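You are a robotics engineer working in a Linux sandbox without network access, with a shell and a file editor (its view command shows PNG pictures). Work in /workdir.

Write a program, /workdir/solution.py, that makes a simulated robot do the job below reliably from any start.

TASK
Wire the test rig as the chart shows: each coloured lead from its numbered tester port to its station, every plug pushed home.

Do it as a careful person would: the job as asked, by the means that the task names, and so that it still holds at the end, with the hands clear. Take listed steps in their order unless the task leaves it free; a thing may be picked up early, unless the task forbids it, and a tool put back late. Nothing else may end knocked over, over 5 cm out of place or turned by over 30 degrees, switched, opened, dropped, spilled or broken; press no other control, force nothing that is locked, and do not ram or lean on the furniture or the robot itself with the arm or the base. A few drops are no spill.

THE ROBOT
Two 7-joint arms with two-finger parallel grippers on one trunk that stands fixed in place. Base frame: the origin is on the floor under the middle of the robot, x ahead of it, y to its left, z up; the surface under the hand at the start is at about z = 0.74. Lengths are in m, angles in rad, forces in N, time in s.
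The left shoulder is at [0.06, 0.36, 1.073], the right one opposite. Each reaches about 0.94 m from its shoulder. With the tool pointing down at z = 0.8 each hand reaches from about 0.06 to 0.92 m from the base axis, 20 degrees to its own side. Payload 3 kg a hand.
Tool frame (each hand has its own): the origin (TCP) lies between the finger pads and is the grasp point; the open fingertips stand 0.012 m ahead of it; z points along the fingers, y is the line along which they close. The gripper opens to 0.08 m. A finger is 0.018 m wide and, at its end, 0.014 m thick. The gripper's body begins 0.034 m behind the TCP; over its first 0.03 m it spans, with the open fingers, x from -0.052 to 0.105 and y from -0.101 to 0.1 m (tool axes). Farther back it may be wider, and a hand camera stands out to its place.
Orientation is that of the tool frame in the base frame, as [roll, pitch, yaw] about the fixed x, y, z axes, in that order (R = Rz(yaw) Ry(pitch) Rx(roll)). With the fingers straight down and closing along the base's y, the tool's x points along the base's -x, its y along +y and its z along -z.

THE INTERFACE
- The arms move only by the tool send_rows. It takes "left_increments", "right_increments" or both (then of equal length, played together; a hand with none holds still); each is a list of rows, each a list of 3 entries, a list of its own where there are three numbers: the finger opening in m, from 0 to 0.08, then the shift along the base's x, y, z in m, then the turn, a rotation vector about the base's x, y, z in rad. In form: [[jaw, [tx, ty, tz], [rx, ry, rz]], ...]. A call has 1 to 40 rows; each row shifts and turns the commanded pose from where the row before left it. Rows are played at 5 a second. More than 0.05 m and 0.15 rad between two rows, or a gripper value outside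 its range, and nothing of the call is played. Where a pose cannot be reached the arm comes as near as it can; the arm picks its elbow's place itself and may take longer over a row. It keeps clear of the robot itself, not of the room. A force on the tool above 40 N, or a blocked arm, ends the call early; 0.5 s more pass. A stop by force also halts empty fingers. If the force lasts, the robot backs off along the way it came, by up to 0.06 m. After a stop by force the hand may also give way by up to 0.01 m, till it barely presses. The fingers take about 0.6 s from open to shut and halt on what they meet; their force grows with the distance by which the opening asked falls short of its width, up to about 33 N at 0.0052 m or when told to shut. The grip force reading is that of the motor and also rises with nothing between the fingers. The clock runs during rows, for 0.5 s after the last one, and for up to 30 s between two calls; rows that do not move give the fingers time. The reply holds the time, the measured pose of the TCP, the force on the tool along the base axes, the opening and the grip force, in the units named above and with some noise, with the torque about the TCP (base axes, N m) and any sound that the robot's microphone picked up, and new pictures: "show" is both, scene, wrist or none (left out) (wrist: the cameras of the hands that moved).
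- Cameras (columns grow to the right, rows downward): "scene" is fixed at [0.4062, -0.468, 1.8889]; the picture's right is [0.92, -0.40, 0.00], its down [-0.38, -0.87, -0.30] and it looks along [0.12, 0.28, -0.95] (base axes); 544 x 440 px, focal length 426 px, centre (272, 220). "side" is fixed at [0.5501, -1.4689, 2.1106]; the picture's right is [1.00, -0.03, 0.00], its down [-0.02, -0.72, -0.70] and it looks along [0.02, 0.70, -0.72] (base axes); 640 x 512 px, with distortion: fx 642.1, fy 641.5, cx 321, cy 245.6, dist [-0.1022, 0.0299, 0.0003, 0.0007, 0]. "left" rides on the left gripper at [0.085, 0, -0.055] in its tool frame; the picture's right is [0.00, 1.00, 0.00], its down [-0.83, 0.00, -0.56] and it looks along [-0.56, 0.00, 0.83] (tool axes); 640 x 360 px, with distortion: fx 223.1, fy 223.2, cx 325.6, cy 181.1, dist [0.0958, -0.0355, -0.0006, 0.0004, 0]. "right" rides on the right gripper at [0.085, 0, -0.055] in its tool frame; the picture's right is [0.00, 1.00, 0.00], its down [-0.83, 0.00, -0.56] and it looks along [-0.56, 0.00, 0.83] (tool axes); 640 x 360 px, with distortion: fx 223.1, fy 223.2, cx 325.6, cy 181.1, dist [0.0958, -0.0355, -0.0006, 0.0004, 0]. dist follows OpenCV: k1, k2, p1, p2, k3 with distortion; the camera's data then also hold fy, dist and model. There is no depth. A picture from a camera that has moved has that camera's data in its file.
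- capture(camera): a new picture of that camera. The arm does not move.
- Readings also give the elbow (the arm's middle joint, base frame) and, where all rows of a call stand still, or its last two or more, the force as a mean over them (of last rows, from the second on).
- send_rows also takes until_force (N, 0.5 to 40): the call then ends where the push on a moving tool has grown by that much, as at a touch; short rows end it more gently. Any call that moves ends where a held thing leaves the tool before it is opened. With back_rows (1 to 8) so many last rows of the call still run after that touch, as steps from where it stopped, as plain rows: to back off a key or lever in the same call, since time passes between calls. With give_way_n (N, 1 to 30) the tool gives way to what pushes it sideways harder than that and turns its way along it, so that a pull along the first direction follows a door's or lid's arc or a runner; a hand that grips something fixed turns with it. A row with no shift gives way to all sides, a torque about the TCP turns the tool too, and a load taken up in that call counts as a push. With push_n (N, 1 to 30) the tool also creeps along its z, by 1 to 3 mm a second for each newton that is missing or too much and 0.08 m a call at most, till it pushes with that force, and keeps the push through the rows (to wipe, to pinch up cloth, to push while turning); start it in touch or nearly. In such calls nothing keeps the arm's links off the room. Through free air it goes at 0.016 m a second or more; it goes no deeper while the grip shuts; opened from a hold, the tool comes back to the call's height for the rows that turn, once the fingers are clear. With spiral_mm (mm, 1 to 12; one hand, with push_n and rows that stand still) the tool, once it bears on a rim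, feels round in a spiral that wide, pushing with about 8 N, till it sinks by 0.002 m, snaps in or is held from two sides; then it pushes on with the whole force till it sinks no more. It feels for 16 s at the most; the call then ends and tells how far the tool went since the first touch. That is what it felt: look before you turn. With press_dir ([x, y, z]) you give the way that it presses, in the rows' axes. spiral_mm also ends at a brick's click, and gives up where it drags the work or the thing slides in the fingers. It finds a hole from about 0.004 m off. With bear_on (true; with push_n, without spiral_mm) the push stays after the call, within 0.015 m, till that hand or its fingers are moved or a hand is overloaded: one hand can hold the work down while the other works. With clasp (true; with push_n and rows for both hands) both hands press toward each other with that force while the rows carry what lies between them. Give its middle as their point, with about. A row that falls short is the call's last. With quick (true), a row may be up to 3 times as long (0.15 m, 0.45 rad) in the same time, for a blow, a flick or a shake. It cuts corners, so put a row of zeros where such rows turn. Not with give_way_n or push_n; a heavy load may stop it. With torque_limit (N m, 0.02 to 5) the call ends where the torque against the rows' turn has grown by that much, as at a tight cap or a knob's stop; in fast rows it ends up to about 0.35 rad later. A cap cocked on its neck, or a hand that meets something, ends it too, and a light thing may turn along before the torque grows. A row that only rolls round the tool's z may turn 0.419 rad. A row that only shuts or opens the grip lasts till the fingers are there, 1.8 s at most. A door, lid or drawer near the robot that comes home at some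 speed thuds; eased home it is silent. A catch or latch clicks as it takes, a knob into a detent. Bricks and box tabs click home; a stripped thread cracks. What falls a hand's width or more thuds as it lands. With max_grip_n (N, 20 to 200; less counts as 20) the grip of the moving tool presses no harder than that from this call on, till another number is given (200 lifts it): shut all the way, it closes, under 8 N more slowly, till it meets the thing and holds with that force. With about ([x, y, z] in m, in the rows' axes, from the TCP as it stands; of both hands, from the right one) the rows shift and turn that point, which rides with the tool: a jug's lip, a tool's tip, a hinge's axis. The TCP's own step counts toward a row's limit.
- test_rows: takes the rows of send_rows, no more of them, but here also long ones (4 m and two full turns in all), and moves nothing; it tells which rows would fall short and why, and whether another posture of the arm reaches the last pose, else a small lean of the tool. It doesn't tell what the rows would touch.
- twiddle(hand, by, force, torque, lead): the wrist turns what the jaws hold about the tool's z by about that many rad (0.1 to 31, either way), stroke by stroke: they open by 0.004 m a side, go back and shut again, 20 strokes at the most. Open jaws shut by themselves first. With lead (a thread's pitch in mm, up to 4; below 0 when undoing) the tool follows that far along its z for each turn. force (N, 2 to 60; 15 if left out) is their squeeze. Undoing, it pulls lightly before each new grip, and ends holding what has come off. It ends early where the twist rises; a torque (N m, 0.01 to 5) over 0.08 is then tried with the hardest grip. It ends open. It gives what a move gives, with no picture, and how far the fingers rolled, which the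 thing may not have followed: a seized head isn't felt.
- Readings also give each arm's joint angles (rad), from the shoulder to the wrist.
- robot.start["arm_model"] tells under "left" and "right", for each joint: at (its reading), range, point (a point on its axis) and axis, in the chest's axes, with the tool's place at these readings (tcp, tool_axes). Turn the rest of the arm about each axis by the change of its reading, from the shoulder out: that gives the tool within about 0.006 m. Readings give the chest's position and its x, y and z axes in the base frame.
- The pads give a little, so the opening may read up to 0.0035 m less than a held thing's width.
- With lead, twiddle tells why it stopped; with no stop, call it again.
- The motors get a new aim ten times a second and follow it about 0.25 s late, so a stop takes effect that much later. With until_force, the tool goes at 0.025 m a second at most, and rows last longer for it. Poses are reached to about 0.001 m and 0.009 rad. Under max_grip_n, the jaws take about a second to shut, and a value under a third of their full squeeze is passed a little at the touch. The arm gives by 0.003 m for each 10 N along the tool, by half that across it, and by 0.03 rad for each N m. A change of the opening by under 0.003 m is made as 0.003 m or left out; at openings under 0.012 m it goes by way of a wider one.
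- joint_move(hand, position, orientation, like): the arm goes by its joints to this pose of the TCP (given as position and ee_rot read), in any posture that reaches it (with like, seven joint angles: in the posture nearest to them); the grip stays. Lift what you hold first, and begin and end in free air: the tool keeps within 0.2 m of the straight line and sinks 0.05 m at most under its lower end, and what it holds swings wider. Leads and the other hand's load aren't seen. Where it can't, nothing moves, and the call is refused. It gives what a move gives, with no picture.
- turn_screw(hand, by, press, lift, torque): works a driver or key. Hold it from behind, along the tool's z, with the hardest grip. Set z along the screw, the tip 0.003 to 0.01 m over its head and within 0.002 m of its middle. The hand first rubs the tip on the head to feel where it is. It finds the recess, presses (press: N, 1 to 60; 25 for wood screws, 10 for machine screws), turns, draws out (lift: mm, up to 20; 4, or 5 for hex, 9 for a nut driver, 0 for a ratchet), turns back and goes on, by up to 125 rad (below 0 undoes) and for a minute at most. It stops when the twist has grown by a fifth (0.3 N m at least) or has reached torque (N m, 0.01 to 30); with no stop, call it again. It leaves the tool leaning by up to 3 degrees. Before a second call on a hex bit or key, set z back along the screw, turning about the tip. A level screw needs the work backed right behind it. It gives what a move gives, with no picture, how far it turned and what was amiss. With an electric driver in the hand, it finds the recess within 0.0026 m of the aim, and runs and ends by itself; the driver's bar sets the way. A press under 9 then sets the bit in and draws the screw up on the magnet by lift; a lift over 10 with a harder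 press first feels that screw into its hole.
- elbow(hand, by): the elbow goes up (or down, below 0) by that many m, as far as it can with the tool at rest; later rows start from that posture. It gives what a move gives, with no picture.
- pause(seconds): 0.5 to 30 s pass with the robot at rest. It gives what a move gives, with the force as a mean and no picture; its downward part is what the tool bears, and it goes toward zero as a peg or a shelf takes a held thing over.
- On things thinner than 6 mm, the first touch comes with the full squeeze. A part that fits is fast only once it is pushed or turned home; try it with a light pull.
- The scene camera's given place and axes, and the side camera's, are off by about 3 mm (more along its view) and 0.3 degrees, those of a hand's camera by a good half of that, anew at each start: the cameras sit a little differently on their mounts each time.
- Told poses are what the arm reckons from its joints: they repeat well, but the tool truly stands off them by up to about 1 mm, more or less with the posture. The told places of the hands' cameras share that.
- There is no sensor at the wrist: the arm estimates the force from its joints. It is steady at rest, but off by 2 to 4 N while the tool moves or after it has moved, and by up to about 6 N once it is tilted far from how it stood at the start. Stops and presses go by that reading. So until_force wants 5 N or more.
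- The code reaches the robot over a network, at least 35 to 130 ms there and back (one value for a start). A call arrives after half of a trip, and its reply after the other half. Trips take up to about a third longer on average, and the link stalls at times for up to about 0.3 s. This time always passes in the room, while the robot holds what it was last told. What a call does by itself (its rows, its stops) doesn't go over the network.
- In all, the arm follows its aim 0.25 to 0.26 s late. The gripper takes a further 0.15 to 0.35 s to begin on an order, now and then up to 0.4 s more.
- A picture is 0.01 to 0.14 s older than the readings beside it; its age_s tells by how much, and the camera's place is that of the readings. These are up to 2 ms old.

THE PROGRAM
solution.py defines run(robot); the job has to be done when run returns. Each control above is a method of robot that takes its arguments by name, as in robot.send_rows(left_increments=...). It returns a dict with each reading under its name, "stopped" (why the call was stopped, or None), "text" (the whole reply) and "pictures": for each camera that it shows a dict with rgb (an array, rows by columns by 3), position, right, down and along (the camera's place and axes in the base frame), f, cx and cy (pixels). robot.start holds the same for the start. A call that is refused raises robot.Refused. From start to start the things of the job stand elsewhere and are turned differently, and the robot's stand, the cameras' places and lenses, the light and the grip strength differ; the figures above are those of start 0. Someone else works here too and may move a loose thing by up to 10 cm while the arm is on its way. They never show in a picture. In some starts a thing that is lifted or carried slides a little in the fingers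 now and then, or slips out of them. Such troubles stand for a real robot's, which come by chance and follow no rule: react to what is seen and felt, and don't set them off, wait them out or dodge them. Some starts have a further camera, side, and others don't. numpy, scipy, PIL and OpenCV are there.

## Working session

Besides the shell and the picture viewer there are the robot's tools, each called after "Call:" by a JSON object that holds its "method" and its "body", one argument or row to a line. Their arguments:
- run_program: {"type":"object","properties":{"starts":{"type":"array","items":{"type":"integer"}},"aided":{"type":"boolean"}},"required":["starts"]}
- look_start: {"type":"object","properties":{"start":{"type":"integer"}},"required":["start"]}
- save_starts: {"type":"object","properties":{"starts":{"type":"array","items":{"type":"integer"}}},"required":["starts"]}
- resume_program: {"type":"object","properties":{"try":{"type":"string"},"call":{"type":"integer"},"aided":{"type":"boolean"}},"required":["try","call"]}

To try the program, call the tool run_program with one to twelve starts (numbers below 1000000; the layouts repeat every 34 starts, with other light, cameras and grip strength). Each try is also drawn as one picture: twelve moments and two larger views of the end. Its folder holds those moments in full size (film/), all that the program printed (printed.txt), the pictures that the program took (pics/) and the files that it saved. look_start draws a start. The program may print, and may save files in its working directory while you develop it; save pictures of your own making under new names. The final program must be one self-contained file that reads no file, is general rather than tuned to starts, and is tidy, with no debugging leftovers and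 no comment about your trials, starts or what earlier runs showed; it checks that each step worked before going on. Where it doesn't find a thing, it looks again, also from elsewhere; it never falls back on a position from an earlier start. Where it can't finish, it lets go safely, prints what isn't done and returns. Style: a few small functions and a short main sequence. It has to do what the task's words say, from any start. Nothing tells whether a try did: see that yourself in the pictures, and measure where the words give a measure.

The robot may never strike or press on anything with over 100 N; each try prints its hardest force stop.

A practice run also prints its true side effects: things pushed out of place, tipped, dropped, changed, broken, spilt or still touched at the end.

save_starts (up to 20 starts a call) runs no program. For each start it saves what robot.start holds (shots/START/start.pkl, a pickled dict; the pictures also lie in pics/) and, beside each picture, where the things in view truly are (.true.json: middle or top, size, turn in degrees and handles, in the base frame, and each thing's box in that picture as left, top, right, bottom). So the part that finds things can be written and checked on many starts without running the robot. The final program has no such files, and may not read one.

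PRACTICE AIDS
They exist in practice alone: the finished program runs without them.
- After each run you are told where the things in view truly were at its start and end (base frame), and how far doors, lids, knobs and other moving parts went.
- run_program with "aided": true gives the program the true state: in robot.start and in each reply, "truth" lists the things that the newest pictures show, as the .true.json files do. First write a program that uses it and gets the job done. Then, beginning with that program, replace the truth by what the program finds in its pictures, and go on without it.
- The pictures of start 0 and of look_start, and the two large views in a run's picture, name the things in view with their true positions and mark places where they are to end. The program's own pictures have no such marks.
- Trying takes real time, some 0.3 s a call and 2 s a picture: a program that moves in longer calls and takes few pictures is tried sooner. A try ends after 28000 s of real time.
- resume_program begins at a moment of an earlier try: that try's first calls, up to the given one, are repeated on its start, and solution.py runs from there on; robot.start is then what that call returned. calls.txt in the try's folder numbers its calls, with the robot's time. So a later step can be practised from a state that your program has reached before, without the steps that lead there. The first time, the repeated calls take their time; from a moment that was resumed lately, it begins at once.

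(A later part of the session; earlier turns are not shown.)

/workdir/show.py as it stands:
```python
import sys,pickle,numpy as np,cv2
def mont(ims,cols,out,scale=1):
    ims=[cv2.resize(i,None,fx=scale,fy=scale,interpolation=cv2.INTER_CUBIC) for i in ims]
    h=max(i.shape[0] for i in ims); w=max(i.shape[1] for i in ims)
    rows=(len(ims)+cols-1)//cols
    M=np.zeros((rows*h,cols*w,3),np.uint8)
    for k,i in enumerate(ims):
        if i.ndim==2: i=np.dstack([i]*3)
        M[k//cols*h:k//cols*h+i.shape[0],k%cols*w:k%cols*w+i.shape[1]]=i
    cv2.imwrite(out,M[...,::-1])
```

```bash
cd /workdir; cat exp/dbg.py; cat exp/tol.py; cat sm.py ins.py tl.py; ls runs
```

```text
import sys, pickle, time
LOG = {'views': [], 'maps': []}
PAL=np.array([[255,40,40],[255,140,20],[240,220,0],[30,200,60],[50,110,255],[170,70,240],[255,255,255]],float)
def drawmap(M,plugs=()):
    im=(M.layers@PAL+M.top[...,None]*35).clip(0,255).astype(np.uint8)
    im=np.ascontiguousarray(im[:,::-1]); W=im.shape[1]
    def px(o,u): return (int(round(W-1-(u-MAP_ALONG[0,0])/MAP_CELL)),int(round((o-MAP_OUT[0,0])/MAP_CELL)))
    for u in SOCKETS: cv2.line(im,px(.004,u),px(.012,u),(0,255,255),2)
    for o in (.1,.2,.3,.4): cv2.line(im,px(o,-.72),px(o,.68),(0,70,70),1)
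    for p in plugs:
        o,u,_=M.rig.local(p.centre); o2,u2,_=M.rig.local(p.centre+heading(p.yaw)*.04)
        cv2.line(im,px(o,u),px(o2,u2),(0,255,255),1); cv2.putText(im,'%d'%(p.score*100),px(o-.012,u+.012),0,.4,(200,200,200))
    return im
def savemap(M,name,plugs=None):
    if plugs is None: plugs=[p for c in COLOURS for p in M.plugs[c]]
    im=drawmap(M,plugs); cv2.putText(im,name,(5,im.shape[0]-8),0,.5,(255,255,255))
    cv2.imwrite('map%02d.png'%len(LOG['maps']),im[...,::-1]); LOG['maps'].append(name)
_look=Arm.look
def look(self):
    v=_look(self); LOG['views'].append((self.name,self.reply['pictures'][self.name],v.tool,self.mount.copy(),self.reply['time_s'],self.reply.get('truth'))); return v
Arm.look=look
_move=Arm.move
def move(self,*poses,**kw):
    ok=_move(self,*poses,**kw)
    print('   move',self.name,'t',self.reply['time_s'],np.round(poses[-1],3),'err',np.round((self.pose-poses[-1])*1e3,1),'F',self.reading('wrist_force'),'w',self.reading('gripper_width'),'q',np.round(self.reading('joint angles'),1),'' if ok else 'SHORT')
    return ok
Arm.move=move
def _t(): return LOG['views'][-1][4] if LOG['views'] else 0
def _calls(robot):
    for n in ('send_rows','joint_move','test_rows','elbow','capture'):
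        def w(f,n):
            def g(**k):
                r=f(**k); LOG['n']=LOG.get('n',0)+1
                if n=='test_rows':
                    if 'short' in r['text']: print('   test',list(k)[0][:5],r['text'][:110])
                elif n=='joint_move': print('   JOINT',k['hand'],r['time_s'],np.round(k['position'],3),np.round(r[k['hand']+'_joint angles'],1),r['stopped'] or '')
                elif 'spiral_mm' in k: print('   SPIRAL',r['text'][:300].replace('\n',' | '))
                elif r.get('stopped') or r.get('heard') not in (None,'snap'): print('   !!',r['time_s'],(r['stopped'] or '')[:110],r.get('heard'))
                return r
            return g
        setattr(robot,n,w(getattr(robot,n),n))
_B=BenchMap.__init__
def B(self,views,rig):
    _B(self,views,rig); LOG['rig']=(*rig.origin,rig.yaw); name='%d t%.0f c%d'%(len(LOG['maps']),_t(),LOG.get('n',0)); print('MAP',name,'|',' '.join('%s(%.2f,%.2f)'%(c[0],*rig.local(p.centre)[:2]) for c in COLOURS for p in self.plugs[c])); savemap(self,name); LOG.setdefault('mapviews',[]).append(len(LOG['views']))
BenchMap.__init__=B
def _truth(arm,colour,centre):
    T=[np.array(t['centre']) for t in arm.reply.get('truth',[]) if t['name']==colour+' plug']
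    return np.round((centre-min(T,key=lambda c:np.linalg.norm(c-centre)))*1e3,1) if T else None
_pick=pick_plug
def pick_plug(arm,rig,plug):
    print('PICK',arm.name,plug.colour,np.round(rig.local(plug.centre),3),round(plug.yaw,2)); LOG.setdefault('fits',[]).append((len(LOG['views']),plug.colour,plug.centre,plug.yaw)); LOG['col']=plug.colour
    h=_pick(arm,rig,plug); print(' hold',np.round(h*1e3,1),'w',arm.reading('gripper_width'),'grip',arm.reading('gripper_force')); return h
_refit=refit
def refit(views,rig,plug,spread):
    p=_refit(views,rig,plug,spread); print(' fit',round(float(p.score),2),np.round((p.centre-plug.centre)*1e3,1),round(p.yaw-plug.yaw,2),'z',round(p.centre[2],4)); return p
_pinch=pinch_lead
def pinch_lead(arm,rig,colour,grasp,gap):
    print('PINCH',arm.name,colour,np.round(rig.local(grasp[:3]),3),round(grasp[3],2),gap); _pinch(arm,rig,colour,grasp,gap); print(' w',arm.reading('gripper_width'))
_rake=rake
def rake(arm,rig,out,along): print('RAKE',arm.name,out,along); _rake(arm,rig,out,along)
_ss=sight_socket
def sight_socket(view,rig,index):
    s=_ss(view,rig,index); print(' socket',index,np.round((s-rig.socket(index))*1e3,1)); LOG.setdefault('stand',[]).append((len(LOG['views'])-1,LOG['col'],index)); return s
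_push=push
def push(arm,rig,seated,idle,**k):
    tr=[]; rest=arm.rest
    def r(*a,**kw):
        rest(*a,**kw)
        if arm.name+'_mean force' in arm.reply: tr.append(((arm.pose-seated)[:3]*1e3,idle-arm.reading('mean force'),arm.reply.get('heard')))
    arm.rest=r
    try: ok=_push(arm,rig,seated,idle,**k)
    finally: del arm.rest
    print(' PUSH',ok,' '.join('%.1f:%.0f%s'%(p[0],f[0],'*' if h else '') for p,f,h in tr),'| yz',np.round(tr[-1][0][1:],1),'Fyz',np.round(tr[-1][1][1:],1),'w',arm.reading('gripper_width')); return ok
_ps=plug_state
def plug_state(arm,rig,index):
    s=_ps(arm,rig,index); print('STATE',index,s); LOG.setdefault('states',[]).append((len(LOG['views'])-1,index,s)); return s
_rc=read_chart
def read_chart(arms,rig):
    LOG['rig']=(*rig.origin,rig.yaw); LOG['chart']=len(LOG['views']); w=_rc(arms,rig); print('CHART',{c:(int(a),int(b)) for c,(a,b) in w.items()},len(LOG['views'])-LOG['chart']); return w
_ll=lower_lead
def lower_lead(arm,hang,end):
    rig=Rig(*LOG['rig']); print('LOWER',np.round(rig.local(hang[:3])[:2],3),np.round(rig.local(end[:3])[:2],3)); _ll(arm,hang,end)
_pp=pull_plug
def pull_plug(arm,rig,index): print('PULL',arm.name,index); _pp(arm,rig,index)
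_run=run
def run(robot):
    out=sys.stdout; sys.stdout=open('out.txt','w',buffering=1); t=time.time()
    np.set_printoptions(suppress=True,linewidth=200)
    try: _calls(robot); _run(robot)
    except Exception:
        import traceback; traceback.print_exc(file=sys.stdout); print(traceback.format_exc()[-300:],file=out)
    finally:
        pickle.dump(LOG,open('log.pkl','wb')); print('real',time.time()-t); sys.stdout.flush(); sys.stdout=out; print(open('out.txt').read().split('\n')[-3][:100])


class Done(Exception): pass
def trial_push(arm, rig, seated, limit=22):
    arm.settle(shifted(seated, -0.013)); arm.rest(2); idle = arm.reading("mean force"); tr = []; snapped = False
    for _ in range(16):
        arm.rest(3, 0.0015 * rig.inward); s = "snap" in arm.reply.get("heard", ""); snapped |= s
        f = idle - arm.reading("mean force"); e = (arm.pose - seated)[:3] * 1e3
        tr.append('%.1f:%.0f(%.1f,%.1f|%.0f,%.0f)%s' % (e[0], f[0], e[1], e[2], f[1], f[2], '*' * s))
        if f[0] > (12 if snapped else 9 if e[0] < -7.5 else limit) or e[0] > 4: break
    return snapped, tr
_ins = insert
def insert(arm, rig, index, hold):
    _ins(arm, rig, index, hold)
    true = Rig(round((rig.origin[0] - .7225) / .05) * .05 + .7225, round((rig.origin[1] + .04) / .05) * .05 - .04, .74, 0.)
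    base = seated_pose(true, true.socket(index), NOMINAL_HOLD); tip = true.socket(index)
    trials = [(0,0,0),(0,1,0),(0,-1,0),(0,2,0),(0,-2,0),(1,0,0),(-1,0,0),(2,0,0),(-2,0,0),(0,0,5),(0,0,-5),(0,3,0),(0,-3,0),(3,0,0),(-3,0,0),(0,0,-10),(0,0,8),(0,0,0)]
    for dy, dz, dp in trials:
        arm.go(shifted(base, -0.003, 0.02)); arm.settle(base); arm.grip(0.0)
        arm.rest(2); idle = arm.reading("mean force"); pk = 0
        for _ in range(14):
            arm.rest(3, -0.0015 * true.inward); pk = max(pk, (arm.reading("mean force") - idle)[0])
            if 'pop' in arm.reply.get('heard', ''): break
        arm.go(shifted(base, -0.02), step=0.005)
        at = pose(tip, 0., LEAN + np.radians(dp)); at[:3] += orientation(at) @ orientation(base).T @ (base[:3] - tip) + [0, dy / 1e3, dz / 1e3]
        arm.go(shifted(at, -0.02), step=0.005)
        ok, tr = trial_push(arm, true, at)
        print('TRIAL', arm.name, index, (dy, dz, dp), 'pull %.0f' % pk, ok, ' '.join(tr[1:]))
        for z in (0, 0.001, -0.001, 0.002):
            if ok: break
            arm.go(shifted(arm.pose, -0.014), step=0.004); arm.go(shifted(base, -0.02), step=0.005)
            ok, tr = trial_push(arm, true, shifted(base, 0, z)); print('   again', z, ok, ' '.join(tr[-4:]))
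        if not ok: raise Done
        arm.rest(1, -0.004 * true.inward); arm.grip(SOCKET_GAP)
    raise Done
import sys,glob,re
for d in sorted(glob.glob('runs/'+sys.argv[1]),key=lambda d:int(d.split('start')[1])):
    try: T=open(d+'/out.txt').read().split('\n')
    except Exception: continue
    n=lambda p:sum(bool(re.search(p,l)) for l in T)
    print(d[5:],'maps',n('^MAP'),'pinch',n('^PINCH'),'rake',n('^RAKE'),'pick',n('^PICK'),'pull',n('^PULL'),'spiral',n('SPIRAL'),'joint',n('JOINT'),'short',n('SHORT'),'thud',n('thud'),'home',n('^STATE.*home'),'notHome',n('^STATE.*(proud|missing)'),'|',T[-3][:40],T[-2][:9])
    for l in T:
        if re.search('^Trying|^STATE.*(proud|missing)',l) or (l.startswith('CHART') and not l.endswith("{'red': (8, 0), 'white': (7, 1), 'blue': (9, 2), 'green': (11, 3), 'orange': (10, 4), 'yellow': (12, 5), 'purple': (13, 6)} 3")): print('     ',l[:130])
import re,glob,sys,pickle,numpy as np
S=np.concatenate([0.12-0.04*np.arange(7),[0.33,0.26,0.19,-0.19,-0.26,-0.33,-0.40]])
def nums(s): return [float(x) for x in re.findall(r'-?\d+\.?\d*',s)]
def records(pat):
  out=[]
  for d in sorted(glob.glob('runs/'+pat)):
    L=pickle.load(open(d+'/log.pkl','rb')); rig=L['rig']; y0=round((rig[1]+.04)/.05)*.05-.04
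    r=None
    for l in open(d+'/out.txt'):
        if l.startswith('PICK'): r=dict(run=d[5:],arm=l.split()[1],col=l.split()[2],push=[])
        if r is None: continue
        if l.startswith(' fit'): r['score']=nums(l)[0]; r['z']=nums(l)[-1]
        if l.startswith(' hold'): r['hold']=nums(l)[:3]; r['grip']=nums(l)[-1]
        if l.startswith(' socket'):
            n=nums(l); r['idx']=int(n[0]); r['seen']=any(n[1:]); r['dy']=(rig[1]+S[r['idx']]*np.cos(rig[3])-y0-S[r['idx']])*1e3+n[2]; r['sz']=(rig[2]+.04-.78)*1e3+n[3]; r['dz']=r['sz']-(r['z']-.747)*1e3
        if l.startswith(' PUSH') and not r['push']:
            tr=[(float(a),float(b),bool(c)) for a,b,c in re.findall(r'(-?\d+\.\d):(-?\d+)(\*?)',l.split('|')[0])]
            r['push']=tr; r['ok']='True' in l; k=next((i for i,t in enumerate(tr) if t[2]),len(tr)); r['peak']=max(t[1] for t in tr[:k]); r['end']=tr[k-1][0]; r['yz']=nums(l.split('|')[1])[:2]; out.append(r)
  return out
if __name__=='__main__':
    R=[r for p in sys.argv[1:] for r in records(p)]
    import cv2
    im=np.full((700,1400,3),255,np.uint8)
    for r in R:
        o=0 if r['arm']=='left' else 700
        c=(0,160,0) if r['ok'] else (0,0,255) if r['end']>-7.2 else (255,0,0)
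        cv2.putText(im,'%d%s'%(r['peak'],'*' if r['z']>.7478 else ''),(int(o+350-r['dy']*80),int(350-r['dz']*80)),0,.45,c)
    for o in (0,700):
        for k in range(-4,5): cv2.line(im,(o+350+80*k,0),(o+350+80*k,700),(0,0,0) if k==0 else (220,220,220)); cv2.line(im,(o,350+80*k),(o+700,350+80*k),(0,0,0) if k==0 else (220,220,220))
    cv2.imwrite('v/a.png',im); print(len(R),sum(r['ok'] for r in R))
import pickle,time,glob
exec(''.join(open(f).read() for f in sorted(glob.glob('src/[a-y]_*.py'))))
from show import mont
_d=open('exp/dbg.py').read(); exec(_d[_d.index('PAL='):_d.index('def savemap')])
np.set_printoptions(suppress=True,linewidth=200,precision=4)
def load(run):
    L=pickle.load(open(f'runs/{run}/log.pkl','rb'))
    return L,[View(l[1],l[0],l[2],l[3]) for l in L['views']],Rig(*L['rig'])
003_start0
004_start0
005_start0
006_start0
007_start0
007_start1
007_start10
007_start11
007_start2
007_start3
007_start4
007_start5
007_start6
007_start7
007_start8
007_start9
008_start0
009_start1
009_start3
009_start6
009_start7
010_start1
010_start10
010_start11
010_start9
011_start1
011_start11
011_start9
012_start1
012_start11
012_start9
013_start0
013_start1
013_start3
013_start6
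014_start0
015_start0
016_start0
016_start1
016_start2
016_start4
016_start5
016_start6
016_start7
016_start8
017_start0
017_start3
017_start7
017_start8
```

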